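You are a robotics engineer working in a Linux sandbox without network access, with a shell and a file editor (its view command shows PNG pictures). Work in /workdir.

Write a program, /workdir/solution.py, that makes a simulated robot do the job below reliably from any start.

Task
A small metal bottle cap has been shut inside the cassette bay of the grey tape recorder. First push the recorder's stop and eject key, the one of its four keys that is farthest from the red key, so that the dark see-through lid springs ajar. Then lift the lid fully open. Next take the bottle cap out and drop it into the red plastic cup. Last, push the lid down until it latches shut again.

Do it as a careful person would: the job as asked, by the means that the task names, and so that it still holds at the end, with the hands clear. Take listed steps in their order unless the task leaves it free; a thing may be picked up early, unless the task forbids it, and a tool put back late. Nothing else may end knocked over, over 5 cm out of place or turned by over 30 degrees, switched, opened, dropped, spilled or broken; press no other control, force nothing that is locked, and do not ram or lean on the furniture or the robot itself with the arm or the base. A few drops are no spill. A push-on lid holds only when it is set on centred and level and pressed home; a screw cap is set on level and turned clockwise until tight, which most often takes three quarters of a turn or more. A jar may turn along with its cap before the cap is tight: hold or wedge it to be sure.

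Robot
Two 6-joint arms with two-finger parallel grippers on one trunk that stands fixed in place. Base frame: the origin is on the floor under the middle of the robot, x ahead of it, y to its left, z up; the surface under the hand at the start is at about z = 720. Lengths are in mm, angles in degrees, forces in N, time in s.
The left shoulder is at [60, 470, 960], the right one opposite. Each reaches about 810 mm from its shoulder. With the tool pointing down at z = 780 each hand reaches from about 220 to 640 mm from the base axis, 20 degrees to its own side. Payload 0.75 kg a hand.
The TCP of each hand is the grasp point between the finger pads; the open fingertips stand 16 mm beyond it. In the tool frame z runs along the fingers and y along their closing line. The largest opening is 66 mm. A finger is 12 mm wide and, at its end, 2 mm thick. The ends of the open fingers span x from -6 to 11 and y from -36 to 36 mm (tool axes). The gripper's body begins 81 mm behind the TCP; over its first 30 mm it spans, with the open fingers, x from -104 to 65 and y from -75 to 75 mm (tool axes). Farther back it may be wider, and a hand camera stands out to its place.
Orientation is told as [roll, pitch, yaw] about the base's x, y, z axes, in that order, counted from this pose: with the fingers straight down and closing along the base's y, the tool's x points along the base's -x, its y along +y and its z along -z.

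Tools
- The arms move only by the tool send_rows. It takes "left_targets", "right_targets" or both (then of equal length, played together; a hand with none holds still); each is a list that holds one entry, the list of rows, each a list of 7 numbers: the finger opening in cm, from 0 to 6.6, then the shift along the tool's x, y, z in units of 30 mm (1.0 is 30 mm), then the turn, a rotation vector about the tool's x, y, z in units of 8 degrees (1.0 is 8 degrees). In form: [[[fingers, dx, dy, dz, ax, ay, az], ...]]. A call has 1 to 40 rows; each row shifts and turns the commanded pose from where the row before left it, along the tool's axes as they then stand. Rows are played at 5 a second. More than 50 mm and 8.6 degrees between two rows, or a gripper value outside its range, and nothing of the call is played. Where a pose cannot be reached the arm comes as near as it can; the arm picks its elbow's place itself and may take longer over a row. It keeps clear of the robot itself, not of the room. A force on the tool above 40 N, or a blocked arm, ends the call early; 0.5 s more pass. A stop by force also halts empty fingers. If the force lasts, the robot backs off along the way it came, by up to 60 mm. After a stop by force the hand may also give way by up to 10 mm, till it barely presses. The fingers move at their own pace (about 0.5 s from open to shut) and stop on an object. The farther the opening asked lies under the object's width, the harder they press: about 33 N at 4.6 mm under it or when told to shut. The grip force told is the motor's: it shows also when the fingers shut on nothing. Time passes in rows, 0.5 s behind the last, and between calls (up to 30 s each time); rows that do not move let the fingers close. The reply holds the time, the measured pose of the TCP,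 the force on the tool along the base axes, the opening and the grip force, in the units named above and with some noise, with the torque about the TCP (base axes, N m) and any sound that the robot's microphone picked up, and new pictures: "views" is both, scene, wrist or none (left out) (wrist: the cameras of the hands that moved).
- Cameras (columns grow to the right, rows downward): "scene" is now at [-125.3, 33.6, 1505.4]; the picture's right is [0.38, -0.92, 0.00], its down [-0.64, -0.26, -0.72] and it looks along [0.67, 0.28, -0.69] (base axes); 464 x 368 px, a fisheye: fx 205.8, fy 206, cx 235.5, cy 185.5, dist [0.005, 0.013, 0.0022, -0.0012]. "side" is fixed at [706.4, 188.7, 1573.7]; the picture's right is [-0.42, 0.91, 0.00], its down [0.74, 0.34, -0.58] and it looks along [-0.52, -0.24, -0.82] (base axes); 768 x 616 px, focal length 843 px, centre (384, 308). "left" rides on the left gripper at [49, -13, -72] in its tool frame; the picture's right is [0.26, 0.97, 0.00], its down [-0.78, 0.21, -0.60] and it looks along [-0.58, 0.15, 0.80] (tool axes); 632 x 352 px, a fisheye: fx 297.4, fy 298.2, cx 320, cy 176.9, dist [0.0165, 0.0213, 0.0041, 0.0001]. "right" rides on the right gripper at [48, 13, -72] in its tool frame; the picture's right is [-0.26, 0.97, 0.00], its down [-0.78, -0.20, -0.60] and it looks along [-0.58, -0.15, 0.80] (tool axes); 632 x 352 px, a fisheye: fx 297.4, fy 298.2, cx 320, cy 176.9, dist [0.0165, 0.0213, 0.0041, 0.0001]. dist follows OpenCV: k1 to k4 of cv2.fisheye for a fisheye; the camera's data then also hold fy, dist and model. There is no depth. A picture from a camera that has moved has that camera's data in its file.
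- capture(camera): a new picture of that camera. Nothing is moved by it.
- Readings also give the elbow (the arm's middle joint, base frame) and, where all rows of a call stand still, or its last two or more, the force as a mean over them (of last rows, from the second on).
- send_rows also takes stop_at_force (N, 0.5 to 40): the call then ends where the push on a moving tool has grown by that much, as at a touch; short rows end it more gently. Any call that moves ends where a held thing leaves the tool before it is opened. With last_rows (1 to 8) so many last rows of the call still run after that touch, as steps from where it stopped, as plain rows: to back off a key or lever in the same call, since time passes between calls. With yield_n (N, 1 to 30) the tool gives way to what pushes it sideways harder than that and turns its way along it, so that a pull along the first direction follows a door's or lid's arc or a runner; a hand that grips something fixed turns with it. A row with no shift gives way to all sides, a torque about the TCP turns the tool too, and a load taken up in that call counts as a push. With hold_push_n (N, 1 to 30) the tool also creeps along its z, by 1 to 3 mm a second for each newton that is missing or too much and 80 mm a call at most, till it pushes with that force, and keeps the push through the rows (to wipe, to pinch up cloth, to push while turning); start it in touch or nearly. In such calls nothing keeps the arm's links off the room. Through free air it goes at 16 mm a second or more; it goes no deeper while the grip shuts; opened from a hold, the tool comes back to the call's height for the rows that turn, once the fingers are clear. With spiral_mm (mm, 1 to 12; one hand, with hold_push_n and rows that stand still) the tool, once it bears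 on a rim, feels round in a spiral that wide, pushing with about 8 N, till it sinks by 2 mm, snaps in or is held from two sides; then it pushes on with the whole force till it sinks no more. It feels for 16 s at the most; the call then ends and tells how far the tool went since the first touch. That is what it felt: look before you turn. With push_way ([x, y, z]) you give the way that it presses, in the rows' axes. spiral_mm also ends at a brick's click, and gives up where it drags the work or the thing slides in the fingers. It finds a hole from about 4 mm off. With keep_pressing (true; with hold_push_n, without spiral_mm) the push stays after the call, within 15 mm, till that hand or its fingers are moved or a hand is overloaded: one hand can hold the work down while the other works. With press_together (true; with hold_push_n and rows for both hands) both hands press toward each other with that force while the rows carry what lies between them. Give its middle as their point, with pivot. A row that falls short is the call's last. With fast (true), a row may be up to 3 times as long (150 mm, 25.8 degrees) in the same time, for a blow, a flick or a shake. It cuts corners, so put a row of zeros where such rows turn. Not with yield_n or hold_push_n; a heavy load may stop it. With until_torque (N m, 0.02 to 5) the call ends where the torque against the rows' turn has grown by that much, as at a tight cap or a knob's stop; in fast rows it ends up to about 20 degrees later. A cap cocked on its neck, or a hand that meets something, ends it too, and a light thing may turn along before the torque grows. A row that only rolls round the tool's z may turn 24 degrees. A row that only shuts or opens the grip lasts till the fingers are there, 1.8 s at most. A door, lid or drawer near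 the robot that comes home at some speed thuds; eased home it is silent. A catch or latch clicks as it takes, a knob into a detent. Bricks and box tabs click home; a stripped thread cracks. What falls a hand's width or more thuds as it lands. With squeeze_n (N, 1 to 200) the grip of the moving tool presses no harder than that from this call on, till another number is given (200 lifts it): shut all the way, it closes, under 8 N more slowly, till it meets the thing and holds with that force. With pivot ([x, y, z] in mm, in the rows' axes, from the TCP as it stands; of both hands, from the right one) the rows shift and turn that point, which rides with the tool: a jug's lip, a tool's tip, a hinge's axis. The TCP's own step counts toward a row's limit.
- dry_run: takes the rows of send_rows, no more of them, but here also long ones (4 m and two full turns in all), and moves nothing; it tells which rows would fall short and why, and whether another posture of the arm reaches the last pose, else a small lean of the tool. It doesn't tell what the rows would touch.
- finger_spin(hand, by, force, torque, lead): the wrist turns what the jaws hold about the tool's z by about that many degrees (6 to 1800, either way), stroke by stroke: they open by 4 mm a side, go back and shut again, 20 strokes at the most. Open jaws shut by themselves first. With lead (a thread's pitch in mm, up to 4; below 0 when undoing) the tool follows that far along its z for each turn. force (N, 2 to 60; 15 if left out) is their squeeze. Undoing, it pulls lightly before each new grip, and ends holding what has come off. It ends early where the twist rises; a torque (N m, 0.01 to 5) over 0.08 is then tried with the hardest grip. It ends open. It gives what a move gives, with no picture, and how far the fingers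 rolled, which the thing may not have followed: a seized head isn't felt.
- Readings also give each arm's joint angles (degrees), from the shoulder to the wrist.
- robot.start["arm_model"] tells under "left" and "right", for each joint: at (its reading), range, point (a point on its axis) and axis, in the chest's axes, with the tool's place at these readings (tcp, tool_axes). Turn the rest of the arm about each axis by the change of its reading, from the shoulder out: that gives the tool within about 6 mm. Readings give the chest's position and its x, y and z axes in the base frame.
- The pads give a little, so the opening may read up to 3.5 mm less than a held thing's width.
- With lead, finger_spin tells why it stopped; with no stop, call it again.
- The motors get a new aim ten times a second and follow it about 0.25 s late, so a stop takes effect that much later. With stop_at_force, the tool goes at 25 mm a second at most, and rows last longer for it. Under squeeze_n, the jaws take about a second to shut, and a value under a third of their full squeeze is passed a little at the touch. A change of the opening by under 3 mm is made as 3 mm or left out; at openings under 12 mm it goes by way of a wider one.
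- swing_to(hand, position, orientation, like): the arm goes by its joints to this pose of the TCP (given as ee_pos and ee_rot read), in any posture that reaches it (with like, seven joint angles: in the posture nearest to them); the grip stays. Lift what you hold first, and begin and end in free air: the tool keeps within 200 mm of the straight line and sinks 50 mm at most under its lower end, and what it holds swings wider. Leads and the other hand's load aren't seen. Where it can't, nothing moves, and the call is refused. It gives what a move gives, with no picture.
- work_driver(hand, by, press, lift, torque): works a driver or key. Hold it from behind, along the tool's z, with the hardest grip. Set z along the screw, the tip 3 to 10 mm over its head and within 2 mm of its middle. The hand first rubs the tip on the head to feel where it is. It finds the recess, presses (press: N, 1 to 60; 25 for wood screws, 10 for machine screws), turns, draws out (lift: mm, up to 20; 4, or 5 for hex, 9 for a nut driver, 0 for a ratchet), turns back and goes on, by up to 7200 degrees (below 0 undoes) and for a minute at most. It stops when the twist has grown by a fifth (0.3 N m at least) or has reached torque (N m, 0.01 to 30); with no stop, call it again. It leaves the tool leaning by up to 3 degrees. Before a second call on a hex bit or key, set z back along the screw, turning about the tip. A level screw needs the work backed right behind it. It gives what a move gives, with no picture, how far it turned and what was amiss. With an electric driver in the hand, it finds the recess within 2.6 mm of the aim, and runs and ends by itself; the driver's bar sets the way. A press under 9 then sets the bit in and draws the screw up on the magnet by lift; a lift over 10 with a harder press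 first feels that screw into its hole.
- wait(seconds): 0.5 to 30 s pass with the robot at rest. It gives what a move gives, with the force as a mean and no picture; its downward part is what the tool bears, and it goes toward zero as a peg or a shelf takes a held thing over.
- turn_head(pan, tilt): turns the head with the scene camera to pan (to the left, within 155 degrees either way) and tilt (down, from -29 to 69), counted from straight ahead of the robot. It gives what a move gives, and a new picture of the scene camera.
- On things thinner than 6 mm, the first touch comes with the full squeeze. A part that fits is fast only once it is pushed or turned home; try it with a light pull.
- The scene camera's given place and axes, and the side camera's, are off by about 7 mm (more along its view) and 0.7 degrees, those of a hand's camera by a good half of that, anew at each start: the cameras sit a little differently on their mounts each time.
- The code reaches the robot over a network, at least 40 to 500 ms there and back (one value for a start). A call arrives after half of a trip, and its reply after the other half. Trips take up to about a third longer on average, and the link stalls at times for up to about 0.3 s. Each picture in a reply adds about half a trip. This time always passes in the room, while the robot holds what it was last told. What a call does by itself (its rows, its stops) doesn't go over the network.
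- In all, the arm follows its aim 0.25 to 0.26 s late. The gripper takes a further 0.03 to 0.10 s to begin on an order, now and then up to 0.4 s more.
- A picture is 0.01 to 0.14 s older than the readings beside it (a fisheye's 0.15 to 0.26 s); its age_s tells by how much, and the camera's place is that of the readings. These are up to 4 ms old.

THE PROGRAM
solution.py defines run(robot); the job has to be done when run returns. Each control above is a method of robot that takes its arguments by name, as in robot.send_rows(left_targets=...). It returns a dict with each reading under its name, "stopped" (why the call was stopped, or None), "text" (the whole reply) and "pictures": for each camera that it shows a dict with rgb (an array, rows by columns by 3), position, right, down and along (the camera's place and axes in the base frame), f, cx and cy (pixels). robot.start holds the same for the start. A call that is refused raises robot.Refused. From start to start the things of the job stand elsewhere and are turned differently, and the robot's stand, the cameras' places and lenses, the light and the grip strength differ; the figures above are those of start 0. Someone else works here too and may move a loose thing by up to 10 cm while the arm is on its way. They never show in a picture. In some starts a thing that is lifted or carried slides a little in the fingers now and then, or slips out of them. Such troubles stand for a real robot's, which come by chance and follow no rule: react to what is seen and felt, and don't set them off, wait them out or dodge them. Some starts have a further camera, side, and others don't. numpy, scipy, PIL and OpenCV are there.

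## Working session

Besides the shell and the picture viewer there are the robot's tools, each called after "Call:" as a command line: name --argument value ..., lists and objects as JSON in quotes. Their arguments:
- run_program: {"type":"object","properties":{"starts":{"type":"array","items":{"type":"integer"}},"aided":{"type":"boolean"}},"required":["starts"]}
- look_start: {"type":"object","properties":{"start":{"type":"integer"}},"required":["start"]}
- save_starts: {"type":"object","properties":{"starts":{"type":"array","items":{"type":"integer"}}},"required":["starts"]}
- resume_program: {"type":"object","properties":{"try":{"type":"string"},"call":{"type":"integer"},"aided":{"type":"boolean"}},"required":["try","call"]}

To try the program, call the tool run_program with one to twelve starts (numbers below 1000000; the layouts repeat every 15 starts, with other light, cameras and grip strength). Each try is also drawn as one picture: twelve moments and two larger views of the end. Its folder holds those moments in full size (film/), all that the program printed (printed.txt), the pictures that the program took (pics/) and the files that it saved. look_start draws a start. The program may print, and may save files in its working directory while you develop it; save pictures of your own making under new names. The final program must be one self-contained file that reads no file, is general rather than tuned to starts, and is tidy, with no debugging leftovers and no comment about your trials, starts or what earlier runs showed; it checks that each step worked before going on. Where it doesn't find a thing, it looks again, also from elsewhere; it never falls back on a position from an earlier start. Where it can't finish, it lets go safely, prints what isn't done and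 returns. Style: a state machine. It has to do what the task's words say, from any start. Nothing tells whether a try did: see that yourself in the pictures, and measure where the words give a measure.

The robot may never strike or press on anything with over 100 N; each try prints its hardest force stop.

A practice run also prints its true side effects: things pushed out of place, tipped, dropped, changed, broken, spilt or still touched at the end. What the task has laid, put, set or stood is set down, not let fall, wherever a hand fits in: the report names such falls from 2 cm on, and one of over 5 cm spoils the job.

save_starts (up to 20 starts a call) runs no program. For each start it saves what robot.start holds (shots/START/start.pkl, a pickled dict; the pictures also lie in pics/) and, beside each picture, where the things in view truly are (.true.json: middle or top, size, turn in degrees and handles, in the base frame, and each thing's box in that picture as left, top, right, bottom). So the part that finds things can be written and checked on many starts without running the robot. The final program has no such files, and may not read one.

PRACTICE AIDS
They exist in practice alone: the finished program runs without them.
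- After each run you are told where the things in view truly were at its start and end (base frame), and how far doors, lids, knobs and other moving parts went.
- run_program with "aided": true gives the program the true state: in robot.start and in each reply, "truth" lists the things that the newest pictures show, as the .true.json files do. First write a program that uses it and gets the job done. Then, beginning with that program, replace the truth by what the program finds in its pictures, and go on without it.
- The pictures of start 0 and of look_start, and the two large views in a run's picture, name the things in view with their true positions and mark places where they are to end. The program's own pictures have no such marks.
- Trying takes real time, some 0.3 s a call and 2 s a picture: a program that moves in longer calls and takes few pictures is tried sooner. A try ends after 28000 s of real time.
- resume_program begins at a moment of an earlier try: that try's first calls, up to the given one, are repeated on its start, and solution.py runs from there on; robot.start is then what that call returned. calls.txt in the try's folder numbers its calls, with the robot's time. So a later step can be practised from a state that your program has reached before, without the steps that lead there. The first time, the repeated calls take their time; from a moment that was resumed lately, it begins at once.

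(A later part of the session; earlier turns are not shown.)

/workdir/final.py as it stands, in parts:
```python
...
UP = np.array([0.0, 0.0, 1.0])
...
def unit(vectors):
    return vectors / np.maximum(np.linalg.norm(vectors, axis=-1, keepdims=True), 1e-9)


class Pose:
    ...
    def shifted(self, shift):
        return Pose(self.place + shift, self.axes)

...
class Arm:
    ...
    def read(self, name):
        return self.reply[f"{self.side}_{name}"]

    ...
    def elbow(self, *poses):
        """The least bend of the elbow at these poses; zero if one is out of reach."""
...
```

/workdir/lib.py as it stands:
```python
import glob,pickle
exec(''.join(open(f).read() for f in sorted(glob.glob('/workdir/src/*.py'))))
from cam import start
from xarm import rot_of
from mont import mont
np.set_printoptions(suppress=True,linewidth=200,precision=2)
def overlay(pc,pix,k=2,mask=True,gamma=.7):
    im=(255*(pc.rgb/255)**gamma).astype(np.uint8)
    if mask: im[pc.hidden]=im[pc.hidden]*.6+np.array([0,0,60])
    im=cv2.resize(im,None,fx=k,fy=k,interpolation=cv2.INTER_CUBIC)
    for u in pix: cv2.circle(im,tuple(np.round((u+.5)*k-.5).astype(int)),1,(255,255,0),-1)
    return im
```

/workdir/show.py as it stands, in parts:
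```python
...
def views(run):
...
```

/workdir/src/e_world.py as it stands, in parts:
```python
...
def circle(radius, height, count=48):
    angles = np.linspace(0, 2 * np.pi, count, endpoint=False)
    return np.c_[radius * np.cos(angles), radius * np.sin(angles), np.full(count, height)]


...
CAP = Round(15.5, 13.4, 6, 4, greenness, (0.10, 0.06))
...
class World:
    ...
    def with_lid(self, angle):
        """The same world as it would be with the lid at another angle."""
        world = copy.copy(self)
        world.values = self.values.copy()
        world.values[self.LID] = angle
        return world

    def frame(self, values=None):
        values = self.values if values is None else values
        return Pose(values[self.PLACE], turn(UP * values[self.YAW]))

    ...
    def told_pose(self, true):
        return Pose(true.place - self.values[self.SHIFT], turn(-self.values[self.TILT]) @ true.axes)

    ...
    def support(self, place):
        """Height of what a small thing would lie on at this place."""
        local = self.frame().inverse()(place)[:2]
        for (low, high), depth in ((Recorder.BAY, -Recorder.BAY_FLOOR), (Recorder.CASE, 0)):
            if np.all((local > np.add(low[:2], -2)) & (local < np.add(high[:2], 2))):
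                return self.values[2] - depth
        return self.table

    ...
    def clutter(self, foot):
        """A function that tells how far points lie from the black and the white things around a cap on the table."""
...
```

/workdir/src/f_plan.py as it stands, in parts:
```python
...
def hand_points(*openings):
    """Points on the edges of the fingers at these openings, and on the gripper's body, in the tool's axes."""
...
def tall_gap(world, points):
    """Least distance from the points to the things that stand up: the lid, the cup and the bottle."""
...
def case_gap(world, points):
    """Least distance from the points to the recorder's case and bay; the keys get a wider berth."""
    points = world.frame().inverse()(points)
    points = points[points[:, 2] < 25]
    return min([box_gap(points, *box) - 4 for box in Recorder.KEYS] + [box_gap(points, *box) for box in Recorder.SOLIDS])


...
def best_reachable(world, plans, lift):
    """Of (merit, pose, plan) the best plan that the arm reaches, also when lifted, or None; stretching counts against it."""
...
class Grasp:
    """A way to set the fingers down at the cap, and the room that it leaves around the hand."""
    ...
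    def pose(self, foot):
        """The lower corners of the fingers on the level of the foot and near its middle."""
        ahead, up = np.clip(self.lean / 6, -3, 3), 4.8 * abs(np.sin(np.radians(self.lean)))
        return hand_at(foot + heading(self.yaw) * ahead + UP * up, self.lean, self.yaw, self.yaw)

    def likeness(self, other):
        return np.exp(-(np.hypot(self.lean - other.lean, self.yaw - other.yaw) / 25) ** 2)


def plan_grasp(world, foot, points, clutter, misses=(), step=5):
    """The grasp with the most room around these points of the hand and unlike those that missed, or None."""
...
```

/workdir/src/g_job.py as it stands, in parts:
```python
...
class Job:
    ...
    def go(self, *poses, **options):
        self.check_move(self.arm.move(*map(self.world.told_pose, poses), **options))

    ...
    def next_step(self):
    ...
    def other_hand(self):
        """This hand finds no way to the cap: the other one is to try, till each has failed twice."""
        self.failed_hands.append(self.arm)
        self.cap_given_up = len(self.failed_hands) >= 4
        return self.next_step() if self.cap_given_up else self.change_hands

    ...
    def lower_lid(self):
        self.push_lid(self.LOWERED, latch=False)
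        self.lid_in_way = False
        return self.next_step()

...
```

```bash
cd /workdir && cat src/g_job.py
```

```text
# ---------------------------------------------------------------- the job

class Retry(Exception):
    """A step did not go as it should; the hand backs off and the scene is looked at anew."""


class Job:
    """The state machine: each state is a method that returns the next one."""
    PARKED = np.array([330, -330, 1090])
    RECORDER_SURVEYS = [(380, -130), (330, 0), (380, -300), (480, -130), (260, -200), (400, -450)]
    WORK_AREA = np.array([390.0, 80.0, 0.0])
    SPIRAL = [heading(azimuth) * radius for radius, step in ((0, 360), (130, 60), (270, 45)) for azimuth in range(0, 360, step)]
    ANY_LID = [0, 12, 30, 50, 70, 85, 99]
    LATCHED, LOWERED, FULLY_OPEN = 4.5, 20.0, 97.0
    TAB_OPENING, CAP_OPENING = 62.0, 42.0
    VISITS = 8

    def __init__(self, robot):
        self.robot, self.arm, self.idle = robot, Arm(robot, "left"), Arm(robot, "right")
        self.world = World(robot, self.arm)
        self.cap = self.grasp = self.drag = self.taken_at = None
        self.carrying = self.cap_out = self.cap_in_cup = self.cap_given_up = self.lid_in_way = False
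        self.misses, self.failed_hands = [], []

    # ---- moves and looks that the states share

    def check_move(self, done):
        if self.carrying:
            self.cap, self.carrying = self.world.hand().place, self.arm.holding
            if not self.carrying:
                raise Retry("the cap has left the fingers")
        if not done:
            raise Retry("a move was stopped")

    def go(self, *poses, **options):
        self.check_move(self.arm.move(*map(self.world.told_pose, poses), **options))

    def travel(self, pose):
        self.check_move(self.arm.follow(plan_route(self.world, pose), hold=2))

    def rise(self, height):
        """Lift the hand to a height above the table, straight up until it is clear of the recorder."""
        hand = self.world.hand()
        clear = hand.shifted(UP * max(self.world.table + 110 - hand.place[2], 5))
        self.go(clear, raised(self.world, clear, height), step=12, free=False)

    def watch(self, lid_angles=None):
        self.world.capture()
        if not (self.world.track_lid(lid_angles, 4) if lid_angles else self.world.track()):
            raise Retry("the recorder is not where it was")

    def approach(self, target, distances):
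        """Come toward a target in stages, correcting the aim from a picture at each."""
        for distance in distances:
            self.go(target(distance), step=np.clip(distance / 5, 3, 20), hold=2)
            self.watch()

    def press(self, pose, depths):
        """Press straight down, a little harder each time, until something clicks."""
        for depth in depths:
            self.go(pose.shifted(UP * -depth), step=3, free=False)
            if "click" in self.arm.heard:
                return

    def look_down(self, place, height, radius):
        """Take a picture of the table around a place; False if the camera cannot be brought there."""
        pose = plan_view(self.world, np.r_[place[:2], self.world.table], height, radius)
        if pose:
            self.travel(pose)
            self.world.capture()
            self.world.track()
            self.world.note_bottle()
        return bool(pose)

    def look_into_bay(self):
        self.travel(self.world.frame() * hand_at([20, -25, 130], 15, 100, 110))
        self.watch(self.ANY_LID)

    def look_into_cup(self):
        """Whether the cap is seen in the cup."""
        for height in (250, 290):
            if self.look_down(self.world.cup, height, 55):
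                if not self.world.note_cup():
                    raise Retry("the cup is not where it was")
                if self.world.cup_evenness() < 0.5:
                    return True
        return False

    def spot_cap(self, decoys):
        """Whether the latest picture shows the cap; outside the bay, a closer look has to bear that out."""
        world = self.world
        for foot in world.find_caps():
            if any(np.linalg.norm(foot - decoy) < 25 for decoy in decoys):
                continue
            near = [foot]
            if not world.in_bay(foot) and self.look_down(foot, 260, 70):
                near = [other for other in world.find_caps() if np.linalg.norm((other - foot)[:2]) < 45]
            if near:
                self.cap, self.cap_out = near[0], not world.in_bay(near[0])
                return True
            decoys.append(foot)
        return False

    def come_over_cap(self, heights):
        """Come down toward the cap in stages, correcting the aim from a picture at each; the pose that is aimed at."""
        world = self.world

        def pose(height):
            return self.grasp.pose(self.cap).shifted(UP * height - heading(self.arm.toward(self.cap)))

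        self.travel(raised(world, pose(80), 170))
        self.go(pose(80), hold=0)
        for height in heights:
            self.go(pose(height), step=np.clip(height / 4, 3, 20), hold=2, free=height > 10)
            if world.hand().place[2] - pose(height).place[2] > 5:
                raise Retry("something is in the way of the fingers")
            world.capture()
            world.track()
            foot = world.find_cap_again(self.cap)
            if foot is not None:
                self.cap = foot
            elif 20 < height < 40:
                raise Retry("the cap is not where it was")
        return pose(0)

    def touch_down(self, aim):
        """Lower the hand past a pose until it stays behind; the last pose that it was sent to."""
        for depth in np.arange(1.5, 12, 2.5):
            pose = aim.shifted(UP * -depth)
            self.go(pose, step=3, free=False, hold=2)
            if self.world.hand().place[2] - pose.place[2] > 2.8:
                break
        return pose

    def straddle_cap(self, aim):
        """Set the fingertips down on both sides of the cap, and set them anew while the picture shows them off."""
        world, yaw = self.world, self.grasp.yaw
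        for tries_left in (2, 1, 0):
            self.touch_down(aim)
            world.capture()
            hand = world.hand()
            foot = world.find_cap_again(self.cap, level=hand(Fingers.tips(self.arm.width))[:, 2].min() - 1)
            off = np.zeros(3) if foot is None else (self.grasp.pose(foot).place - hand.place) * [1, 1, 0]
            if not tries_left or (abs(off @ heading(yaw)) < 2 and abs(off @ heading(yaw + 90)) < 3.5):
                return
            aim = aim.shifted(off)
            self.go(hand.shifted(UP * 5), aim.shifted(UP * 6), step=3, free=False)

    def at_lid(self, angle, radius, above, lean):
        point = Recorder.lid_pose(angle)([radius, 0, above])
        return self.world.frame() * hand_at(point, max(lean, 10 + 0.45 * angle))

    def push_lid(self, angle, latch):
        """Swing the lid down to an angle with the shut fingertips, and press it home if it is to latch."""
        world = self.world
        self.arm.opening = 66
        self.travel(world.frame() * hand_at([-70, -10, 190]))
        self.watch(self.ANY_LID)
        lean = easiest(world, range(10, 46, 5), lambda lean: [self.at_lid(0, 68, above, lean) for above in (0, 60)])
        self.arm.opening = 0
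        behind = self.at_lid(world.lid, 68, 30, lean)
        self.go(behind.shifted(UP * 70), behind, step=12)
        self.go(*[self.at_lid(part, 68, 4, lean) for part in np.linspace(world.lid, angle, 20)], step=8, free=False)
        if latch:
            self.press(self.at_lid(0, 68, 4, lean), (0, 5, 10, 15, 20, 26))
        self.go(self.at_lid(0 if latch else angle, 68, 60, lean), step=10)
        self.arm.opening = 66
        self.go(world.frame() * hand_at([-10, 0, 130], 10), hold=3)
        self.watch([0, 12, 30])

    def next_step(self):
        world = self.world
        if self.cap_in_cup or self.cap_given_up:
            step = self.close_lid if world.lid > self.LATCHED else self.finish
        elif world.cup is None:
            return self.find_cup
        elif self.carrying:
            return self.drop_cap
        elif self.lid_in_way:
            step = self.lower_lid
        elif world.lid > self.FULLY_OPEN or self.cap_out:
            return self.find_cap
        else:
            step = self.open_lid if world.lid > self.LATCHED else self.press_key
        return step if self.arm.side == "right" else self.change_hands

    def other_hand(self):
        """This hand finds no way to the cap: the other one is to try, till each has failed twice."""
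        self.failed_hands.append(self.arm)
        self.cap_given_up = len(self.failed_hands) >= 4
        return self.next_step() if self.cap_given_up else self.change_hands

    # ---- states

    def change_hands(self):
        self.arm.opening = 66
        self.travel(hand_at(self.PARKED * self.arm.mirror))
        self.arm, self.idle = self.idle, self.arm
        self.world.use(self.arm)
        for place in self.RECORDER_SURVEYS:
            self.arm.swing(hand_at([*place, 1030] * self.arm.mirror))
            self.arm.grip(66)
            if self.world.calibrate():
                break
        if self.arm.side == "right":
            return self.find_recorder
        self.look_down(self.world.frame()([0, 100, 0]), 350, 130)
        return self.next_step()

    def find_recorder(self):
        world = self.world
        for place in self.RECORDER_SURVEYS:
            self.travel(hand_at([*place, 1010]))
            world.capture()
            if world.search():
                self.go(world.frame() * hand_at([-70, -10, 190]), hold=2)
                self.watch(self.ANY_LID)
                return self.next_step()
        raise Retry("the recorder is not to be seen")

    def find_cup(self):
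        for offset in self.SPIRAL:
            if self.look_down(self.WORK_AREA + offset, 430, 170) and self.world.note_cup():
                return self.next_step()
        raise Retry("the cup is not to be seen")

    def press_key(self):
        world = self.world
        self.travel(world.frame() * hand_at([-40, 10, 150], 10, 30, 15))
        self.watch()
        toward = self.arm.toward(world.frame()(Recorder.EJECT_KEY)) + 10

        def pose(distance, lean):
            tip = world.frame()(Recorder.EJECT_KEY) + UP * (2 + distance)
            return hand_at(tip + heading(toward) * (4 - 0.5 * max(distance - 15, 0)), lean, toward, toward)

        lean = easiest(world, range(24, 49, 4), lambda lean: [pose(-10, lean), pose(15, lean)])
        self.approach(lambda distance: pose(distance, lean), [75])
        self.arm.grip(0)
        self.approach(lambda distance: pose(distance, lean), [40, 15])
        self.press(pose(0, lean), (5, 9, 13, 17))
        self.go(pose(15, lean), pose(75, lean), step=10)
        self.arm.opening = self.TAB_OPENING
        self.go(world.frame() * hand_at([-10, 0, 130], 10), hold=2)
        self.watch([0, 12])
        return self.next_step()

    def open_lid(self):
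        world = self.world
        lean = easiest(world, range(10, 46, 5), lambda lean: [self.at_lid(12, 84, above, lean) for above in (6, 60)])

        def at_tab(distance, angle=None):
            return self.at_lid(world.lid if angle is None else angle, 84.2, 6.5 + distance, lean)

        self.arm.opening = self.TAB_OPENING
        self.travel(at_tab(55).shifted(UP * 50 - heading(0) * 20))
        self.approach(at_tab, [55, 28, 12])
        self.go(at_tab(0), step=3)
        self.arm.grip(0, squeeze=8)
        try:
            if not 35 < self.arm.width < 45:
                raise Retry("the fingers missed the lid's tab")
            self.go(*[at_tab(0, angle) for angle in np.linspace(world.lid, 103, 22)[1:]], step=8, free=False)
        finally:
            self.arm.grip(self.TAB_OPENING)
        self.go(at_tab(25, 100), at_tab(25, 100).shifted(UP * 55), step=10)
        self.look_into_bay()
        return self.next_step()

    def find_cap(self):
        """Look for the cap in the bay, then where it was last, in the cup, and ever farther around."""
        world, decoys = self.world, []
        self.arm.opening = 66
        if self.arm.side == "right" and not self.cap_out:
            self.look_into_bay()
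            if self.spot_cap(decoys):
                return self.plan_pick
        bay = world.frame()(np.mean(Recorder.BAY, axis=0))
        last = bay if self.cap is None else self.cap
        for index, offset in enumerate(self.SPIRAL):
            if self.look_down(last + offset, 350, 130) and self.spot_cap(decoys):
                return self.plan_pick
            if index == 0 and self.taken_at:
                self.cap_in_cup = self.look_into_cup()
                if self.cap_in_cup:
                    return self.next_step()
                if self.spot_cap(decoys) or (self.look_down(bay, 280, 70) and self.spot_cap(decoys)):
                    return self.plan_pick
        return self.other_hand()

    def plan_pick(self):
        """Choose the hand and the grasp; where there is too little room, make some first."""
        world, cap = self.world, self.cap
        nearer = min(self.arm, self.idle, key=lambda arm: np.linalg.norm(arm.shoulder - cap))
        if nearer is self.idle and nearer not in self.failed_hands:
            return self.change_hands
        misses = [grasp for foot, grasp in self.misses if np.linalg.norm(foot - cap) < 8]
        points, clutter = hand_points(self.CAP_OPENING, 30), world.clutter(cap)
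        self.grasp = plan_grasp(world, cap, points, clutter, misses)
        if self.grasp and self.grasp.room > (2 if self.cap_out else 0.1) and len(misses) < 2:
            return self.take_cap
        if self.cap_out and world.lid > 2 * self.LOWERED:
            freer = plan_grasp(world.with_lid(self.LOWERED), cap, points, clutter, misses)
            self.lid_in_way = bool(freer) and freer.room > (self.grasp.room + 1 if self.grasp else 0)
            if self.lid_in_way:
                return self.next_step()
        if not self.grasp or self.grasp.room <= 0.1 or len(misses) % 3 == 2:
            self.drag = plan_drag(world, cap, points, clutter)
            press = plan_grasp(world, cap + UP * 3, hand_points(0), clutter, misses)
            if press and self.drag is not None and len(misses) % 3 != 1:
                self.grasp = press
                return self.drag_cap
        return self.take_cap if self.grasp else self.other_hand()

    def lower_lid(self):
        self.push_lid(self.LOWERED, latch=False)
        self.lid_in_way = False
        return self.next_step()

    def drag_cap(self):
        """Press the shut fingertips on the cap and draw it to where there is room."""
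        self.misses.append((self.cap, self.grasp))
        self.arm.opening = 0
        pressed = self.touch_down(self.come_over_cap((45, 26, 13)).shifted(UP * CAP.height))
        self.go(pressed, pressed.shifted(self.drag + 3 * unit(self.drag)), step=3, free=False, hold=2)
        self.cap = self.cap + self.drag
        self.rise(170)
        return self.find_cap

    def take_cap(self):
        self.misses.append((self.cap, self.grasp))
        self.arm.opening = self.CAP_OPENING
        aim = self.come_over_cap((45, 26, 13, 6))
        self.straddle_cap(aim)
        self.arm.grip(0, squeeze=6)
        if not 24 < self.arm.width < 31:
            self.arm.grip(self.CAP_OPENING)
            raise Retry("the fingers missed the cap")
        self.carrying, self.cap_out, self.taken_at = True, False, aim
        self.go(aim.shifted(UP * 20), step=5, free=False, hold=0)
        self.go(aim.shifted(UP * 80), step=15, hold=0)
        self.misses, self.failed_hands = [], []
        return self.next_step()

    def drop_cap(self):
        world = self.world
        release = plan_release(world)
        if not release:
            raise OutOfReach
        self.travel(release.shifted(UP * 55))
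        for height in (20, 0):
            aim = world.cup
            world.capture()
            if not world.note_cup():
                raise Retry("the cup is not where it was")
            if np.linalg.norm(world.cup - aim) > 35:
                return self.drop_cap
            release = release.shifted(world.cup - aim)
            self.go(release.shifted(UP * height), step=8, hold=2)
        self.arm.grip(50)
        self.carrying = False
        self.arm.opening = 66
        self.go(release.shifted(UP * 55), step=10)
        return self.check_cup

    def check_cup(self):
        self.cap_in_cup = self.look_into_cup()
        return self.next_step()

    def close_lid(self):
        self.push_lid(12, latch=True)
        return self.next_step()

    def back_off(self):
        if not self.carrying:
            self.arm.grip(max(self.arm.opening, 30))
        self.rise(260)
        self.arm.swing(self.arm.pose)
        if self.carrying:
            return self.next_step()
        self.arm.opening = 66
        return self.find_recorder if self.arm.side == "right" else self.next_step()

    def give_up(self):
        """Set a held cap down where it was taken, and open the fingers."""
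        if self.carrying:
            self.travel(raised(self.world, self.taken_at.shifted(UP * 80), 170))
            self.go(self.taken_at.shifted(UP * 80), self.taken_at.shifted(UP * 5), step=8, free=False)
            self.carrying = False
        self.arm.grip(max(self.arm.opening, self.CAP_OPENING))
        return self.finish

    def finish(self):
        self.rise(260)
        return None

    def run(self):
        state, visits = self.change_hands, Counter()
        while state:
            visits[state] += 1
            ending = visits[self.give_up] > 0
            if visits[state] > self.VISITS and not ending:
                state = self.give_up
                continue
            try:
                state = state()
            except (Retry, OutOfReach, self.robot.Refused) as trouble:
                print(f"{state.__name__}: {str(trouble) or 'out of reach'}")
                state = None if ending else self.back_off
        left = [text for text, done in (("the cap is not in the cup", self.cap_in_cup),
                                        ("the lid is not latched", self.world.lid <= self.LATCHED)) if not done]
        print("Not done: " + " and ".join(left) + "." if left else "Done: the cap is in the cup and the lid is latched.")


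def run(robot):
    Job(robot).run()
```

```bash
cd /workdir && cat dev.py && cat exp3.py && cat t38.py && cat ev.sh && cat build.sh && ls
```

```text
# ================= development harness (not part of the final program)
import pickle, time, traceback
np.set_printoptions(suppress=True, linewidth=220, precision=1)
LOG = []; STATES = []
class Spy:
    def __init__(s, robot): s._r = robot; s.start = robot.start; s.Refused = robot.Refused; s.n = 0; s.last = robot.start
    def __getattr__(s, name):
        f = getattr(s._r, name)
        def call(**k):
            r = f(**k); s.n += 1; LOG.append(dict(call=name, n=s.n, args=k, r=r)); s.last = r
            return r
        return call
def _truth(r):
    o = ''
    for t in r.get('truth') or []:
        if t['name'] == 'cassette lid': o += ' LID %s' % t.get('now')
        if t['name'] in ('bottle cap', 'plastic cup', 'tape recorder'): o += ' %s %s' % (t['name'][-3:], [int(v) for v in t['centre']])
    return o
_follow = Arm.follow
def follow(s, path, free=True, hold=1):
    d = _follow(s, path, free, hold); aim = s.forward(path[-1])[0]
    print('  #%d t%.0f %s move' % (s.robot.n, s.reply['t'], s.side[0]), aim.place, 'err', s.pose.place - aim.place, 'w', s.width, s.heard, s.reply['stopped'] or '', '' if d else 'SHORT')
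    return d
Arm.follow = follow
_grip = Arm.grip
def grip(s, *a, **k):
    p = s.pose.place; d = _grip(s, *a, **k); print('  #%d grip' % s.robot.n, a, k, 'w', s.width, 'F', s.read('finger_force'), 'moved', s.pose.place - p, s.heard); return d
Arm.grip = grip
_capture = World.capture
def capture(s, *a, **k):
    _capture(s, *a, **k); LOG[-1]['world'] = dict(values=s.values.copy(), cov=s.covariance.copy(), mount=(s.mount.place, s.mount.axes), told=(s.told.place, s.told.axes), width=s.arm.width, side=s.arm.side, holding=s.arm.holding, cup=s.cup, bottle=s.bottle)
    print('  #%d look' % s.robot.n, _truth(s.robot.last))
World.capture = capture
_adopt = World.adopt
def adopt(s, fit):
    ok = _adopt(s, fit); LOG[-1]['fit'] = dict(values=fit.values.copy(), ok=ok, q=fit.quality)
    print('     fit', ok, fit.values, 'n', fit.seen, 'q %.2f' % fit.quality); return ok
World.adopt = adopt
def _named(name):
    f = getattr(Job, name)
    def g(s, *a): print('==', name); STATES.append(name); return f(s, *a)
    g.__name__ = name; setattr(Job, name, g)
for _n in ('change_hands', 'find_recorder', 'find_cup', 'press_key', 'open_lid', 'take_cap', 'plan_pick', 'drag_cap', 'lower_lid', 'give_up', 'find_cap', 'check_cup', 'back_off', 'finish', 'drop_cap', 'close_lid'):
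    if hasattr(Job, _n): _named(_n)
_run = run
def run(robot):
    LOG.append(dict(call='start', n=0, r=robot.start))
    try: _run(Spy(robot))
    except Exception: print(traceback.format_exc()[-900:])
    finally:
        pickle.dump(LOG, open('log.pkl', 'wb'))
        print(' ' * 2500); print(' '.join(STATES))
_pg = plan_grasp
def plan_grasp(world, foot, *a, **k):
    t = time.time(); r = _pg(world, foot, *a, **k)
    if not k: print('  plan_grasp', world.arm.side[0], world.frame().inverse()(foot), 'lid %.0f' % world.lid, r and (r.lean, r.yaw, round(float(r.room), 1)), '%.1fs' % (time.time() - t))
    return r
_pd = plan_drag
def plan_drag(*a):
    t = time.time(); r = _pd(*a); print('  plan_grasp drag', r, '%.1fs' % (time.time() - t)); return r
def _desc(world, p):
    if p is None: return 'None'
    return 'lean %.0f turned %.0f' % (np.degrees(np.arccos(-p.axes[2, 2])), (azimuth_of(p.axes[:, 1]) - world.arm.toward(p.place) + 90) % 360 - 180)
_pr = plan_release
def plan_release(world, *a):
    t = time.time(); r = _pr(world, *a); print('  plan_release', world.cup, world.bottle, _desc(world, r), '%.1fs' % (time.time() - t)); return r
_pv = plan_view
def plan_view(world, place, *a):
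    t = time.time(); r = _pv(world, place, *a); print('  plan_view', place, a, _desc(world, r), 'eye', r and (r * world.mount).place - place, '%.1fs' % (time.time() - t)); return r
_cf = World.cup_evenness
def cup_filling(s):
    r = _cf(s); print('  cup evenness %.2f' % r, s.cup); return r
World.cup_evenness = cup_filling
_fc = World.find_caps
def find_caps(s):
    r = _fc(s); print('  caps', *[s.frame().inverse()(f) for f in r]); return r
World.find_caps = find_caps

_fr = World.find_round
def find_round(s, thing, level, spread, near=None):
    r = _fr(s, thing, level, spread, near)
    if spread == 1: print('  touch level %.1f' % (level - s.support(near)), 'foot', [s.frame().inverse()(f) for f in r[:1]], 'hand', s.frame().inverse()(s.hand()([0, 0, 16])))
    return r
World.find_round = find_round

# ---- experiment: forced drops on the way to the cup
DROPS = [NDROPS]; Job.VISITS = 14
_drop = Job.drop_cap
def drop_cap(self):
    if DROPS[0] <= 0: return _drop(self)
    DROPS[0] -= 1; world, arm = self.world, self.arm
    rng = np.random.default_rng(int(arm.robot.start['right_ee_pos'][0] * 10) + DROPS[0])
    path = plan_route(world, plan_release(world).shifted(UP * 55)); k = int(rng.uniform(0.1, 0.95) * len(path))
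    rows = []
    for i, angles in enumerate(path[:k + 3]):
        for part in arm.command.way_to(arm.forward(angles + arm.lead(angles))[0], 45, 8):
            step = arm.command.inverse() * part; arm.command = part
            rows.append([0 if i < k else 3.6] + [float(v) for v in (*step.place / 30, *turn_vector(step.axes) / 8)])
    for f in range(0, len(rows), 40): arm.reply = arm.robot.send_rows(**{arm.side + '_targets': [rows[f:f + 40]]})
    arm.grip(0); print('FORCED DROP at', world.frame().inverse()(world.hand().place), '%d/%d' % (k, len(path)))
    self.check_move(True)
    return self.drop_cap
drop_cap.__name__ = 'drop_cap'; Job.drop_cap = drop_cap
_fcup = Job.find_cup
def find_cup(self):
    r = _fcup(self); print('EMPTY', self.look_into_cup()); return r
find_cup.__name__ = 'find_cup'; Job.find_cup = find_cup
from show import *
import time
for run in ('018_start11','018_start3'):
    for e,W in views(run):
        if W.lid>97 and W.cup is not None: break
    pts=hand_points(42,30); free=lambda p:np.inf
    for y in (47,40,30,15,0,-15,-30,-40,-47):
        o=''
        for x in (-3,8,18,28,36):
            foot=W.frame()([x,y,-18])
            if case_gap(W,foot+circle(14.5,6))<0 or np.hypot(x-15,abs(y)-21)<16: o+='%-26s'%'.'; continue
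            g=plan_grasp(W,foot,pts,free,step=10); s='%d,%d,%.1f'%(g.lean,g.yaw,g.room) if g else 'none'
            if not g or g.room<.1:
                d=plan_drag(W,foot,pts,free); s+=' -> '+('none' if d is None else '%d,%d'%(x+d[0],y+d[1]))
            o+='%-26s'%s
        print('%4d'%y,o,flush=True)
# usage: ev.sh runprefix : the events of each try
for d in runs/$1*; do echo "### $d"; python3 - $d <<'P'
import sys,re
L=open(sys.argv[1]+'/printed.txt').read().split('\n'); cap=''; shown=''; n=''
for l in L:
    m=re.search(r'#(\d+)',l); n=m.group(1) if m else n
    m=re.search(r'cap \[(.*?)\].*der \[(.*?)\]',l)
    if m:
        c,r=[list(map(int,g.split(','))) for g in m.groups()]; cap=str([c[0]-r[0],c[1]-r[1],c[2]-720])
    if re.search(r"plan_grasp|squeeze': 6|^\w+: |FORCED|== change|== give|== drag|== lower|Traceback|Error|one:|evenness|SHORT",l):
        l=re.sub(r"grip \(0,\) \{'squeeze': 6\}|moved.*|r move.*w |; the commanded.*|\d+\.\ds$",'',l.strip())
        print(' ',n,l[:120],('CAP '+cap if cap!=shown else '')); shown=cap
P
done
cd /workdir; cat src/*.py > final.py; if [ "$1" = dev ]; then cat final.py dev.py > solution.py; else cp final.py solution.py; fi; python3 -m py_compile solution.py
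__pycache__
build.sh
cam.py
clear.py
dev.py
e1.py
e2.py
e3.py
e4.py
e5.py
e6.py
ev.sh
exp1.py
exp2.py
exp3.py
final.py
fit.py
from.sh
kin.py
lib.py
mkset.py
mont.py
pics
runs
shots
show.py
solution.py
src
src_v1
start0
summ.py
t1.py
t10.py
t11.py
t12.py
t13.py
t14.py
t15.py
t16.py
t17.py
t18.py
t19.py
t2.py
t20.py
t21.py
t22.py
t23.py
t24.py
t25.py
t26.py
t27.py
t28.py
t29.py
t3.py
t30.py
t31.py
t32.py
t33.py
t34.pkl
t34.py
t35.py
t36.py
t37.py
t38.py
t4.py
t5.py
t6.py
t7.py
t8.py
t9.py
v
views.pkl
views2.pkl
xarm.py
xlib.py
```

```bash
cd /workdir && cat show.py && cat > t39.py <<'E'
from show import *
import time, glob
for run in ('018_start3','018_start14','018_start11','018_start13','019_start5','019_start12'):
    for e,W in views(run):
        if W.lid>97 and W.cup is not None: break
    pts=hand_points(42,30); free=lambda p:np.inf
    o=''
    for x,y in ((18,0),(17,-2),(19,2),(16,2),(20,-3),(22,0),(14,0)):
        foot=W.frame()([x,y,-18]); t=time.time()
        g=plan_grasp(W,foot,pts,free); 
        o+='%-24s'%('%d,%d,%.1f e%d'%(g.lean,g.yaw,g.room,W.arm.elbow(W.told_pose(g.pose(foot)),W.told_pose(g.pose(foot).shifted(UP*80)))) if g else 'none')
    print(run,W.values[:5].round(),o,'%.1fs'%(time.time()-t),flush=True)
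E
python3 t39.py
```

```text
from lib import *
import sys
class Fake:
    def __init__(s,st): s.start=st
    def capture(s,camera): return s.r
def views(run):
    L=pickle.load(open(f'/workdir/runs/{run}/log.pkl','rb')); rb=Fake(L[0]['r']); Ws={}
    for e in L:
        if 'world' in e:
            w=e['world']; side=w['side']
            if side not in Ws: Ws[side]=World(rb,Arm(rb,side))
            W=Ws[side]; W.values=w['values'].copy(); W.covariance=w['cov'].copy(); W.mount=Pose(*w['mount']); W.told=Pose(*w['told'])
            W.picture=Picture(e['r']['pictures'][side]); W.picture.hidden|=Fingers.mask(W.picture,W.mount,w['width'],w.get('holding',15<w['width']<36))
            W.cup=w.get('cup'); W.bottle=w.get('bottle')
            yield e,W
if __name__=='__main__':
    run=sys.argv[1]; sel=[int(x) for x in sys.argv[2].split(',')] if len(sys.argv)>2 and sys.argv[2]!='all' else None; k=float(sys.argv[3]) if len(sys.argv)>3 else 1; cols=int(sys.argv[4]) if len(sys.argv)>4 else 3
    ims=[];lab=[]
    for e,W in views(run):
        if sel and e['n'] not in sel: continue
        v=e['fit']['values'] if 'fit' in e else W.values
        ims.append(overlay(W.picture,W.fitter(v,W.covariance).outline(v)[1][::1 if k>1.2 else 2] if 'fit' in e else [],k,mask=False)); lab.append(str(e['n']))
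    mont(ims,'/workdir/v/a.png',cols,labels=lab)
018_start3 [ 493. -134.  770.    1.  100.] 35,125,0.6 e46          30,130,1.0 e42          30,130,2.0 e40          30,130,0.5 e42          35,125,0.1 e46          30,125,0.7 e45          35,130,1.9 e42           2.1s
018_start14 [ 503. -187.  770.    1.  100.] 25,135,1.2 e50          25,135,0.9 e51          25,135,1.9 e49          25,140,2.7 e46          35,125,0.2 e54          25,130,0.7 e52          25,140,2.2 e48           2.3s
018_start11 [ 437. -183.  772.    1.  101.] 25,135,1.3 e72          25,135,1.0 e72          25,135,2.0 e71          25,140,2.7 e69          25,130,-0.1 e74         25,130,0.9 e73          25,140,2.3 e70           2.3s
018_start13 [429. -78. 772.  -0. 101.] 30,130,1.1 e50          30,130,1.3 e51          30,130,2.3 e49          35,130,1.9 e50          30,125,0.2 e55          30,125,0.8 e53          35,130,2.5 e51           2.0s
019_start5 [ 499. -127.  770.    1.  101.] 35,125,0.7 e49          30,130,1.1 e45          30,130,2.1 e43          35,130,2.0 e43          30,125,-0.1 e49         30,125,0.8 e47          30,135,2.6 e40           2.0s
019_start12 [ 492. -174.  771.    1.   98.] 25,140,0.4 e53          35,130,0.8 e58          30,135,1.5 e53          30,140,1.9 e50          25,135,-0.3 e56         30,130,0.4 e57          35,135,2.1 e54           2.2s
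```

```bash
cd /workdir && cat from.sh; for r in runs/018* runs/019*; do echo $r $(grep -o "LID [0-9.]*" $r/printed.txt | awk '{print $2}' | sort -n | uniq | tail -3 | tr '\n' ' '); done; sh from.sh 019_start12 open_lid 32; ls runs/019_start12; python3 - <<'E'
import pickle
L=pickle.load(open('/workdir/runs/019_start12/log.pkl','rb'))
print([t for t in L[0]['r']['truth'] if 'lid' in t['name']])
E
```

```text
# usage: from.sh run state nlines
awk -v s="== $2" '$0==s{f=1} f' runs/$1/printed.txt | head -${3:-40} | cut -c1-230
runs/018_start11 12.2 100.0
runs/018_start13 12.1 99.4
runs/018_start14 12.2 100.0
runs/018_start16 12.2 100.0
runs/018_start3 12.2 100.0
runs/018_start7 12.2 100.0
runs/019_start0 12.2 100.0
runs/019_start12 12.2 97.8 97.9
runs/019_start2 12.2 100.0
runs/019_start5 12.2 100.0
runs/019_start8 12.2 98.3
== open_lid
  #28 t64 r move [ 523.1 -174.1  915. ] err [ 1.6 -1.3 -0. ] w 62.4   
  #29 t67 r move [ 543.1 -174.1  865. ] err [-0.4 -0.   0.4] w 62.4   
  #30 look  LID 12.2 cup [421, 73, 770] der [490, -180, 746]
     fit True [ 492.5 -173.9  770.7    1.2   10.    -1.4    2.5   -2.4   -2.4    0.6    3.2] n 247 q 0.63
  #31 t70 r move [ 546.9 -175.3  839.1] err [-0.3  0.1 -0.6] w 62.4   
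  #32 look  LID 12.2 cup [421, 73, 770] der [490, -180, 746]
     fit True [ 492.5 -174.   770.7    1.2   10.4   -2.     2.8   -2.2   -2.5    0.2    3.3] n 202 q 0.60
  #33 t73 r move [ 550.  -175.6  823.7] err [ 0.4 -0.2 -0.1] w 62.4   
  #34 look  LID 12.2 cup [421, 73, 770] der [490, -180, 746]
     fit True [ 492.5 -174.   770.7    1.2   10.6   -2.2    3.1   -2.3   -2.5    0.     3.1] n 179 q 0.57
  #35 t76 r move [ 552.2 -175.8  812.4] err [-0.5  0.7  0.3] w 62.4   
  #36 grip (0,) {'squeeze': 8} w 40.0 F 9.5 moved [ 1.9  0.  -0.3] 
  #37 t85 r move [ 436.2 -178.3  864.5] err [-2.6  3.  -1. ] w 40.0   
  #38 grip (62.0,) {} w 62.1 F 0.1 moved [ 0.1 -1.5  0.2] 
  #39 t89 r move [ 416.  -178.7  916.7] err [-1.3  0.3 -3.1] w 62.1   
  #40 t98 r move [ 516.1 -205.7  918.5] err [ 0.7 -2.4  1.8] w 62.1   
  #41 look  LID 97.8 cap [508, -180, 757] cup [421, 73, 770] der [490, -180, 746]
     fit True [ 492.5 -174.   770.7    1.    97.7    2.2   -1.5   -0.8   -1.     0.9    3.3] n 307 q 0.62
== find_cap
  #42 t102 r move [ 511.5 -201.2  917. ] err [ 0.9 -0.2  2.1] w 65.9   
  #43 look  LID 97.8 cap [508, -180, 757] cup [421, 73, 770] der [490, -180, 746]
     fit True [ 492.5 -174.   770.7    1.    97.9    1.6   -2.1   -0.6   -1.1    0.9    3.3] n 311 q 0.65
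  caps [(array([ 510.4, -173.9,  752.7]), 'up'), (array([ 510.6, -175.9,  752.7]), 'up'), (array([ 625.2, -133.9,  718.7]), 'down'), (array([470.5,   3. , 718.7]), 'down')]
== inspect_cap
== take_cap
  plan_grasp [ 17.9  -0.2 -18. ] (30, 135) 6.6s
  #44 t111 r move [ 498.9 -184.1  889.3] err [-0.1 -0.3  0.4] w 41.9   
  #45 t112 r move [ 511.5 -176.   849.6] err [ 0.3  1.  -0.6] w 41.9   
  #46 t114 r move [ 511.5 -176.   814.6] err [ 0.8 -0.6  1. ] w 41.9   
  #47 look  LID 97.8 cap [508, -180, 757] cup [421, 73, 770] der [490, -180, 746]
     fit True [ 492.5 -174.   770.7    1.1   97.9    4.4   -1.5   -0.1   -0.4    0.9    3.4] n 269 q 0.58
calls.txt
film
film.png
log.pkl
pics
printed.txt
solution.py
[{'name': 'cassette lid', 'centre': [516.0, -180.0, 775.0], 'handles': [[554.0, -180.0, 783.0]], 'moves': 'turns', 'axis': [0.0, -1.0, 0.0], 'pivot': [470.0, -180.0, 774.0], 'now': -0.0, 'shut_open': [0.0, 100.0]}, {'name': 'lid', 'centre': [370.0, 170.0, 930.0], 'size': [32.0, 32.0, 13.0], 'yaw': 90.0, 'tilt': 0, 'foot_top_z': [923.0, 936.0]}]
```

```bash
cd /workdir && python3 - <<'E'
import re
p='src/f_plan.py'; s=open(p).read()
i=s.index('def plan_grasp(')
s=s[:i]+'''def plan_grasp(world, foot, points, clutter, misses=(), step=5, way=()):
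    """The grasp with the most room around these points of the hand, above the foot and along a way, or None.

    Grasps like those that have missed count for less.
    """
    plans, shifts = [], [UP * lift for lift in (0, 20, 45, 80)] + list(way)
    for lean, yaw in itertools.product(range(-35, 41, step), range(-180, 180, step)):
        grasp = Grasp(lean, yaw, room=6)
        pose = grasp.pose(foot)
        for hand in (pose(points) + shift for shift in shifts):
            grasp.room = min(grasp.room, tall_gap(world, hand) / 2 - 2, case_gap(world, hand[hand[:, 2] > foot[2] + 3]))
            if grasp.room < -1:
                break
        else:
            grasp.room = min(grasp.room, max(clutter(pose(points)) / 2, -0.9))
            trust = np.prod([1 - 0.3 * grasp.likeness(miss) for miss in misses])
            plans.append(((grasp.room + 2) * trust - 0.04 * abs(lean - 25), pose, grasp))
    return best_reachable(world, plans, 80)


def free_ways(world, foot, clutter, cell=3, cells=22):
    """The shortest ways along which the cap can slide, by the grid cell that each ends in, the nearest first."""
    disc = foot + np.vstack([circle(radius, CAP.height, 36) for radius in np.arange(CAP.top_radius, 0, -2)])

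    def gap(shift):
        return min(case_gap(world, disc + shift), tall_gap(world, disc + shift), clutter(disc + shift), 0)

    ways, ends, least = {(0, 0): []}, [(0, 0)], max(gap(0) - 0.1, -1.5)
    for x, y in ends:
        for end in itertools.product((x, x - 1, x + 1), (y, y - 1, y + 1)):
            shift = np.array([*end, 0]) * cell
            if (end not in ways and len(ways[x, y]) < cells and gap(shift) > least
                    and world.support(foot + shift) == world.support(foot)):
                ways[end] = ways[x, y] + [shift]
                ends.append(end)
    return ways


def plan_drag(world, foot, points, clutter):
    """Shifts that lead the cap to where it can be grasped with room to spare, or None."""
    best, choice = 0.0, None
    for (x, y), way in free_ways(world, foot, clutter).items():
        if best + 0.1 * len(way) > 2.5:
            break
        if len(way) > 2 and x % 3 == y % 3 == 0:
            grasp = plan_grasp(world, foot + way[-1], points, clutter, step=15)
            if grasp and grasp.room - 0.1 * len(way) > best:
                best, choice = grasp.room - 0.1 * len(way), way
    return choice
'''
open(p,'w').write(s)
p='src/g_job.py'; s=open(p).read()
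a=s.index('        self.grasp = plan_grasp(world, cap, points, clutter, misses)\n'); b=s.index('    def lower_lid(self)')
s=s[:a]+'''        self.grasp = plan_grasp(world, cap, points, clutter, misses)
        room = self.grasp.room if self.grasp else -2
        if self.cap_out and room < 2 and world.lid > 2 * self.LOWERED:
            freer = plan_grasp(world.with_lid(self.LOWERED), cap, points, clutter, misses)
            self.lid_in_way = bool(freer) and freer.room > room + 1
            if self.lid_in_way:
                return self.next_step()
        if room < len(misses) - 1 and not (self.drag and self.grasp):
            self.drag = plan_drag(world, cap, points, clutter)
            press = self.drag and plan_grasp(world, cap + UP * 3, hand_points(0), clutter, misses, way=self.drag[2::3])
            if press:
                self.grasp = press
                return self.drag_cap
        return self.take_cap if self.grasp else self.other_hand()

'''+s[b:]
s=s.replace('''        self.go(pressed, pressed.shifted(self.drag + 3 * unit(self.drag)), step=3, free=False, hold=2)
        self.cap = self.cap + self.drag
''','''        self.go(pressed, *map(pressed.shifted, self.drag), step=3, free=False, hold=3)
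        self.cap = self.cap + self.drag[-1]
''')
s=s.replace('''        self.arm.opening = self.CAP_OPENING
        aim = self.come_over_cap''','''        self.arm.opening, self.drag = self.CAP_OPENING, None
        aim = self.come_over_cap''')
s=s.replace("self.carrying, self.cap_out, self.taken_at = True, False, aim","self.carrying, self.taken_at = True, aim")
s=s.replace("np.linspace(world.lid, 103, 22)","np.linspace(world.lid, 106, 23)")
open(p,'w').write(s)
p='dev.py'; s=open(p).read()
s=s.replace("print('  plan_grasp drag', r,","print('  plan_grasp drag', r and (len(r), r[-1]),").replace("if not k: print('  plan_grasp'","if 'step' not in k: print('  plan_grasp'")
open(p,'w').write(s)
E
cat lib.py | head -20; sh build.sh dev
cat > t38.py <<'E'
from show import *
import time,sys
for run in (sys.argv[1],):
    for e,W in views(run):
        if W.lid>97 and W.cup is not None: break
    pts=hand_points(42,30); free=lambda p:np.inf
    for y in (47,40,30,15,0,-15,-30,-40,-47):
        o=''
        for x in (0,8,18,28,36):
            foot=W.frame()([x,y,-18])
            if case_gap(W,foot+circle(14.5,6))<0 or np.hypot(x-15,abs(y)-21)<16: o+='%-36s'%'.'; continue
            g=plan_grasp(W,foot,pts,free); s='%d,%d,%.1f'%(g.lean,g.yaw,g.room) if g else 'none'
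            if not g or g.room<0:
                t=time.time(); d=plan_drag(W,foot,pts,free); s+=' -> '+('none' if d is None else '%d,%d'%(x+d[-1][0],y+d[-1][1]))
                if d:
                    p=plan_grasp(W,foot+UP*3,hand_points(0),free,way=d[2::3]); s+=' p%.1f'%p.room if p else ' nopress'
                s+=' %ds'%(time.time()-t)
            o+='%-36s'%s
        print('%4d'%y,o,flush=True)
E
(OMP_NUM_THREADS=1 python3 t38.py 018_start11 > /tmp/a.txt &  OMP_NUM_THREADS=1 python3 t38.py 018_start3 > /tmp/b.txt; wait); cat /tmp/a.txt; echo; cat /tmp/b.txt
```

```text
import glob,pickle
exec(''.join(open(f).read() for f in sorted(glob.glob('/workdir/src/*.py'))))
from cam import start
from xarm import rot_of
from mont import mont
np.set_printoptions(suppress=True,linewidth=200,precision=2)
def overlay(pc,pix,k=2,mask=True,gamma=.7):
    im=(255*(pc.rgb/255)**gamma).astype(np.uint8)
    if mask: im[pc.hidden]=im[pc.hidden]*.6+np.array([0,0,60])
    im=cv2.resize(im,None,fx=k,fy=k,interpolation=cv2.INTER_CUBIC)
    for u in pix: cv2.circle(im,tuple(np.round((u+.5)*k-.5).astype(int)),1,(255,255,0),-1)
    return im
  47 .                                   none -> -1,20 p3.5 6s               none -> 36,29 p5.9 6s               none -> 37,20 p6.0 6s               .                                   
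  40 .                                   35,140,1.6                          30,130,1.1                          none -> 28,31 p6.0 3s               .                                   
  30 25,170,2.1                          .                                   .                                   .                                   10,-165,2.5                         
  15 .                                   .                                   .                                   .                                   15,-180,6.0                         
   0 20,-180,3.7                         35,135,0.8                          25,135,1.3                          20,-180,2.6                         15,-180,6.0                         
 -15 .                                   .                                   .                                   .                                   20,-180,6.0                         
 -30 30,-165,2.2                         .                                   .                                   .                                   10,170,2.1                          
 -40 .                                   30,-135,0.8                         25,-130,-0.1 -> 27,-31 p6.0 4s      -10,-60,-1.0 -> 28,-31 p6.0 3s      .                                   
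 -47 .                                   none -> 35,-20 p6.0 5s              none -> 36,-20 p6.0 6s              none -> 37,-20 p6.0 6s              .                                   

  47 .                                   none -> -1,11 nopress 8s            none -> 0,11 nopress 7s             none -> 1,11 nopress 9s             .                                   
  40 .                                   none -> -1,13 nopress 9s            -35,-60,-0.8 -> 0,13 nopress 10s    none -> 37,-14 p0.1 11s             .                                   
  30 none -> 0,12 nopress 4s             .                                   .                                   .                                   none -> 36,-15 p3.9 9s              
  15 .                                   .                                   .                                   .                                   -15,170,-1.0 -> 36,-21 p4.0 8s      
   0 10,-180,2.3                         35,130,-0.8 -> 35,-18 p4.7 6s       35,125,0.6                          -10,-180,0.4                        -10,-180,0.8                        
 -15 .                                   .                                   .                                   .                                   -5,0,3.6                            
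 -30 15,-170,1.2                         .                                   .                                   .                                   5,165,1.2                           
 -40 .                                   none -> -1,-22 p3.6 5s              25,115,-0.9 -> 36,-22 p6.0 5s       -10,-60,-0.9 -> 37,-22 p5.2 5s      .                                   
 -47 .                                   none -> 35,-29 p6.0 4s              none -> 36,-20 p5.0 5s              none -> 37,-20 p6.0 5s              .                                   
```

```bash
cd /workdir && cat > t40.py <<'E'
from show import *
import time,sys
for e,W in views('018_start3'):
    if W.lid>97 and W.cup is not None: break
free=lambda p:np.inf; pts=hand_points(0)
for x,y in ((8,47),(18,47),(28,47),(8,40),(18,40)):
    foot=W.frame()([x,y,-15]); res=[]
    for lean,yaw in itertools.product(range(-60,61,5),range(-180,180,5)):
        pose=Grasp(lean,yaw).pose(foot); hand=pose(pts)
        room=min(tall_gap(W,hand)/2-2,case_gap(W,hand[hand[:,2]>foot[2]+3]),6)
        if room>-1:
            el=W.arm.elbow(W.told_pose(pose)); el2=W.arm.elbow(W.told_pose(pose.shifted(UP*80)))
            if el2>28: res.append((round(float(room),1),lean,yaw,int(el),int(el2)))
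    print(x,y,sorted(res,reverse=True)[:7])
E
python3 t40.py
```

```text
8 47 [(0.4, 0, -180, 36, 28), (-0.1, 5, -5, 44, 39), (-0.2, 0, -175, 36, 29), (-0.3, 0, 175, 36, 28), (-0.8, 5, -10, 44, 39), (-0.8, 0, -170, 36, 29), (-0.9, 0, 170, 35, 28)]
18 47 [(2.6, -35, -55, 0, 29), (1.6, -5, 175, 39, 33), (1.0, -30, -55, 0, 29), (0.9, 35, 125, 0, 29), (0.8, -5, 170, 38, 32), (0.5, -5, -180, 40, 34), (-0.2, 40, 125, 0, 29)]
28 47 [(4.4, -35, -60, 0, 31), (3.0, -30, -60, 0, 30), (2.9, 35, 120, 0, 31), (2.9, -10, 175, 42, 37), (2.0, -10, 170, 41, 35), (1.4, -25, -60, 0, 28), (1.3, 30, 120, 0, 30)]
8 40 [(1.1, -35, -50, 0, 31), (0.4, 0, -180, 39, 33), (-0.2, 40, 130, 0, 30), (-0.2, 0, -175, 39, 33), (-0.3, 0, 175, 39, 33), (-0.8, 0, -170, 39, 33), (-0.9, 0, 170, 39, 33)]
18 40 [(2.6, -35, -55, 0, 33), (1.1, -5, 175, 43, 37), (1.0, -30, -55, 0, 33), (0.9, 35, 125, 0, 33), (0.8, -5, 170, 42, 36), (-0.1, 40, 125, 0, 33), (-0.5, -5, -180, 43, 38)]
```

```bash
cd /workdir && python3 - <<'E'
p='src/f_plan.py'; s=open(p).read()
i=s.index('def plan_drag(')
s=s[:i]+'''def plan_drag(world, foot, points, clutter, misses):
    """A way to press on the cap, and shifts that lead it to where it can be grasped with room to spare; or None."""
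    best, choice, shut = -2.0, None, hand_points(0)
    for (x, y), way in free_ways(world, foot, clutter).items():
        cost = 0.1 * len(way)
        if len(way) < 3 or x % 3 or y % 3 or 2.5 - cost < best:
            continue
        grasp = plan_grasp(world, foot + way[-1], points, clutter, step=15)
        if grasp and grasp.room > max(best + cost, 0.5):
            press = plan_grasp(world, foot + UP * 3, shut, clutter, misses, way=way[2::3])
            if press and min(grasp.room, press.room) - cost > best:
                best, choice = min(grasp.room, press.room) - cost, (press, way)
    return choice
'''
open(p,'w').write(s)
p='src/g_job.py'; s=open(p).read()
a=s.index('            self.drag = plan_drag('); b=s.index('        return self.take_cap if self.grasp else self.other_hand()')
s=s[:a]+'''            plan = plan_drag(world, cap, points, clutter, misses)
            if plan:
                self.grasp, self.drag = plan
                return self.drag_cap
'''+s[b:]
open(p,'w').write(s)
p='dev.py'; s=open(p).read()
s=s.replace("r and (len(r), r[-1])","r and (r[0], len(r[1]), r[1][-1])").replace("if 'step' not in k: print('  plan_grasp'","if not k: print('  plan_grasp'")
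open(p,'w').write(s)
s=open('t38.py').read()
a=s.index("                t=time.time(); d=plan_drag"); b=s.index("                s+=' %ds'")
s=s[:a]+"                t=time.time(); d=plan_drag(W,foot,pts,free,()); s+=' -> '+('none' if d is None else '%d,%d p%.1f'%(x+d[1][-1][0],y+d[1][-1][1],d[0].room))\n"+s[b:]
open('t38.py','w').write(s)
E
sh build.sh dev
(OMP_NUM_THREADS=1 python3 t38.py 018_start14 > /tmp/a.txt &  OMP_NUM_THREADS=1 python3 t38.py 018_start3 > /tmp/b.txt; wait); cat /tmp/a.txt; echo; cat /tmp/b.txt
```

```text
  47 .                                   none -> 35,20 p4.8 11s              none -> 36,20 p5.2 11s              none -> 37,20 p3.5 9s               .                                   
  40 .                                   30,135,-0.9 -> 35,22 p6.0 9s        30,130,1.0                          none -> 37,22 p5.9 8s               .                                   
  30 10,175,0.2                          .                                   .                                   .                                   5,-170,1.1                          
  15 .                                   .                                   .                                   .                                   -5,0,3.5                            
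   0 15,-180,3.1                         35,135,0.7                          25,135,1.2                          -10,0,3.6                           10,-180,5.0                         
 -15 .                                   .                                   .                                   .                                   10,175,4.9                          
 -30 15,-170,1.3                         .                                   .                                   .                                   10,170,2.0                          
 -40 .                                   none -> 35,-22 p6.0 9s              25,115,-0.6 -> 27,-31 p5.5 5s       -10,-60,-1.0 -> 28,-31 p6.0 3s      .                                   
 -47 .                                   none -> 35,-20 p6.0 8s              none -> 36,-20 p6.0 9s              none -> 37,-20 p6.0 6s              .                                   

  47 .                                   none -> none 31s                    none -> none 31s                    none -> none 25s                    .                                   
  40 .                                   none -> none 29s                    -35,-60,-0.8 -> 18,4 p-0.6 29s      none -> 37,-14 p0.1 26s             .                                   
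  30 none -> none 25s                    .                                   .                                   .                                   none -> 36,-15 p3.9 11s             
  15 .                                   .                                   .                                   .                                   -15,170,-1.0 -> 36,-21 p4.0 10s     
   0 10,-180,2.3                         35,130,-0.8 -> 35,-18 p4.7 9s       35,125,0.6                          -10,-180,0.4                        -10,-180,0.8                        
 -15 .                                   .                                   .                                   .                                   -5,0,3.6                            
 -30 15,-170,1.2                         .                                   .                                   .                                   5,165,1.2                           
 -40 .                                   none -> -1,-22 p3.6 5s              25,115,-0.9 -> 36,-22 p6.0 7s       -10,-60,-0.9 -> 37,-22 p5.2 6s      .                                   
 -47 .                                   none -> 35,-29 p6.0 7s              none -> 36,-20 p5.0 8s              none -> 37,-20 p6.0 7s              .                                   
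```

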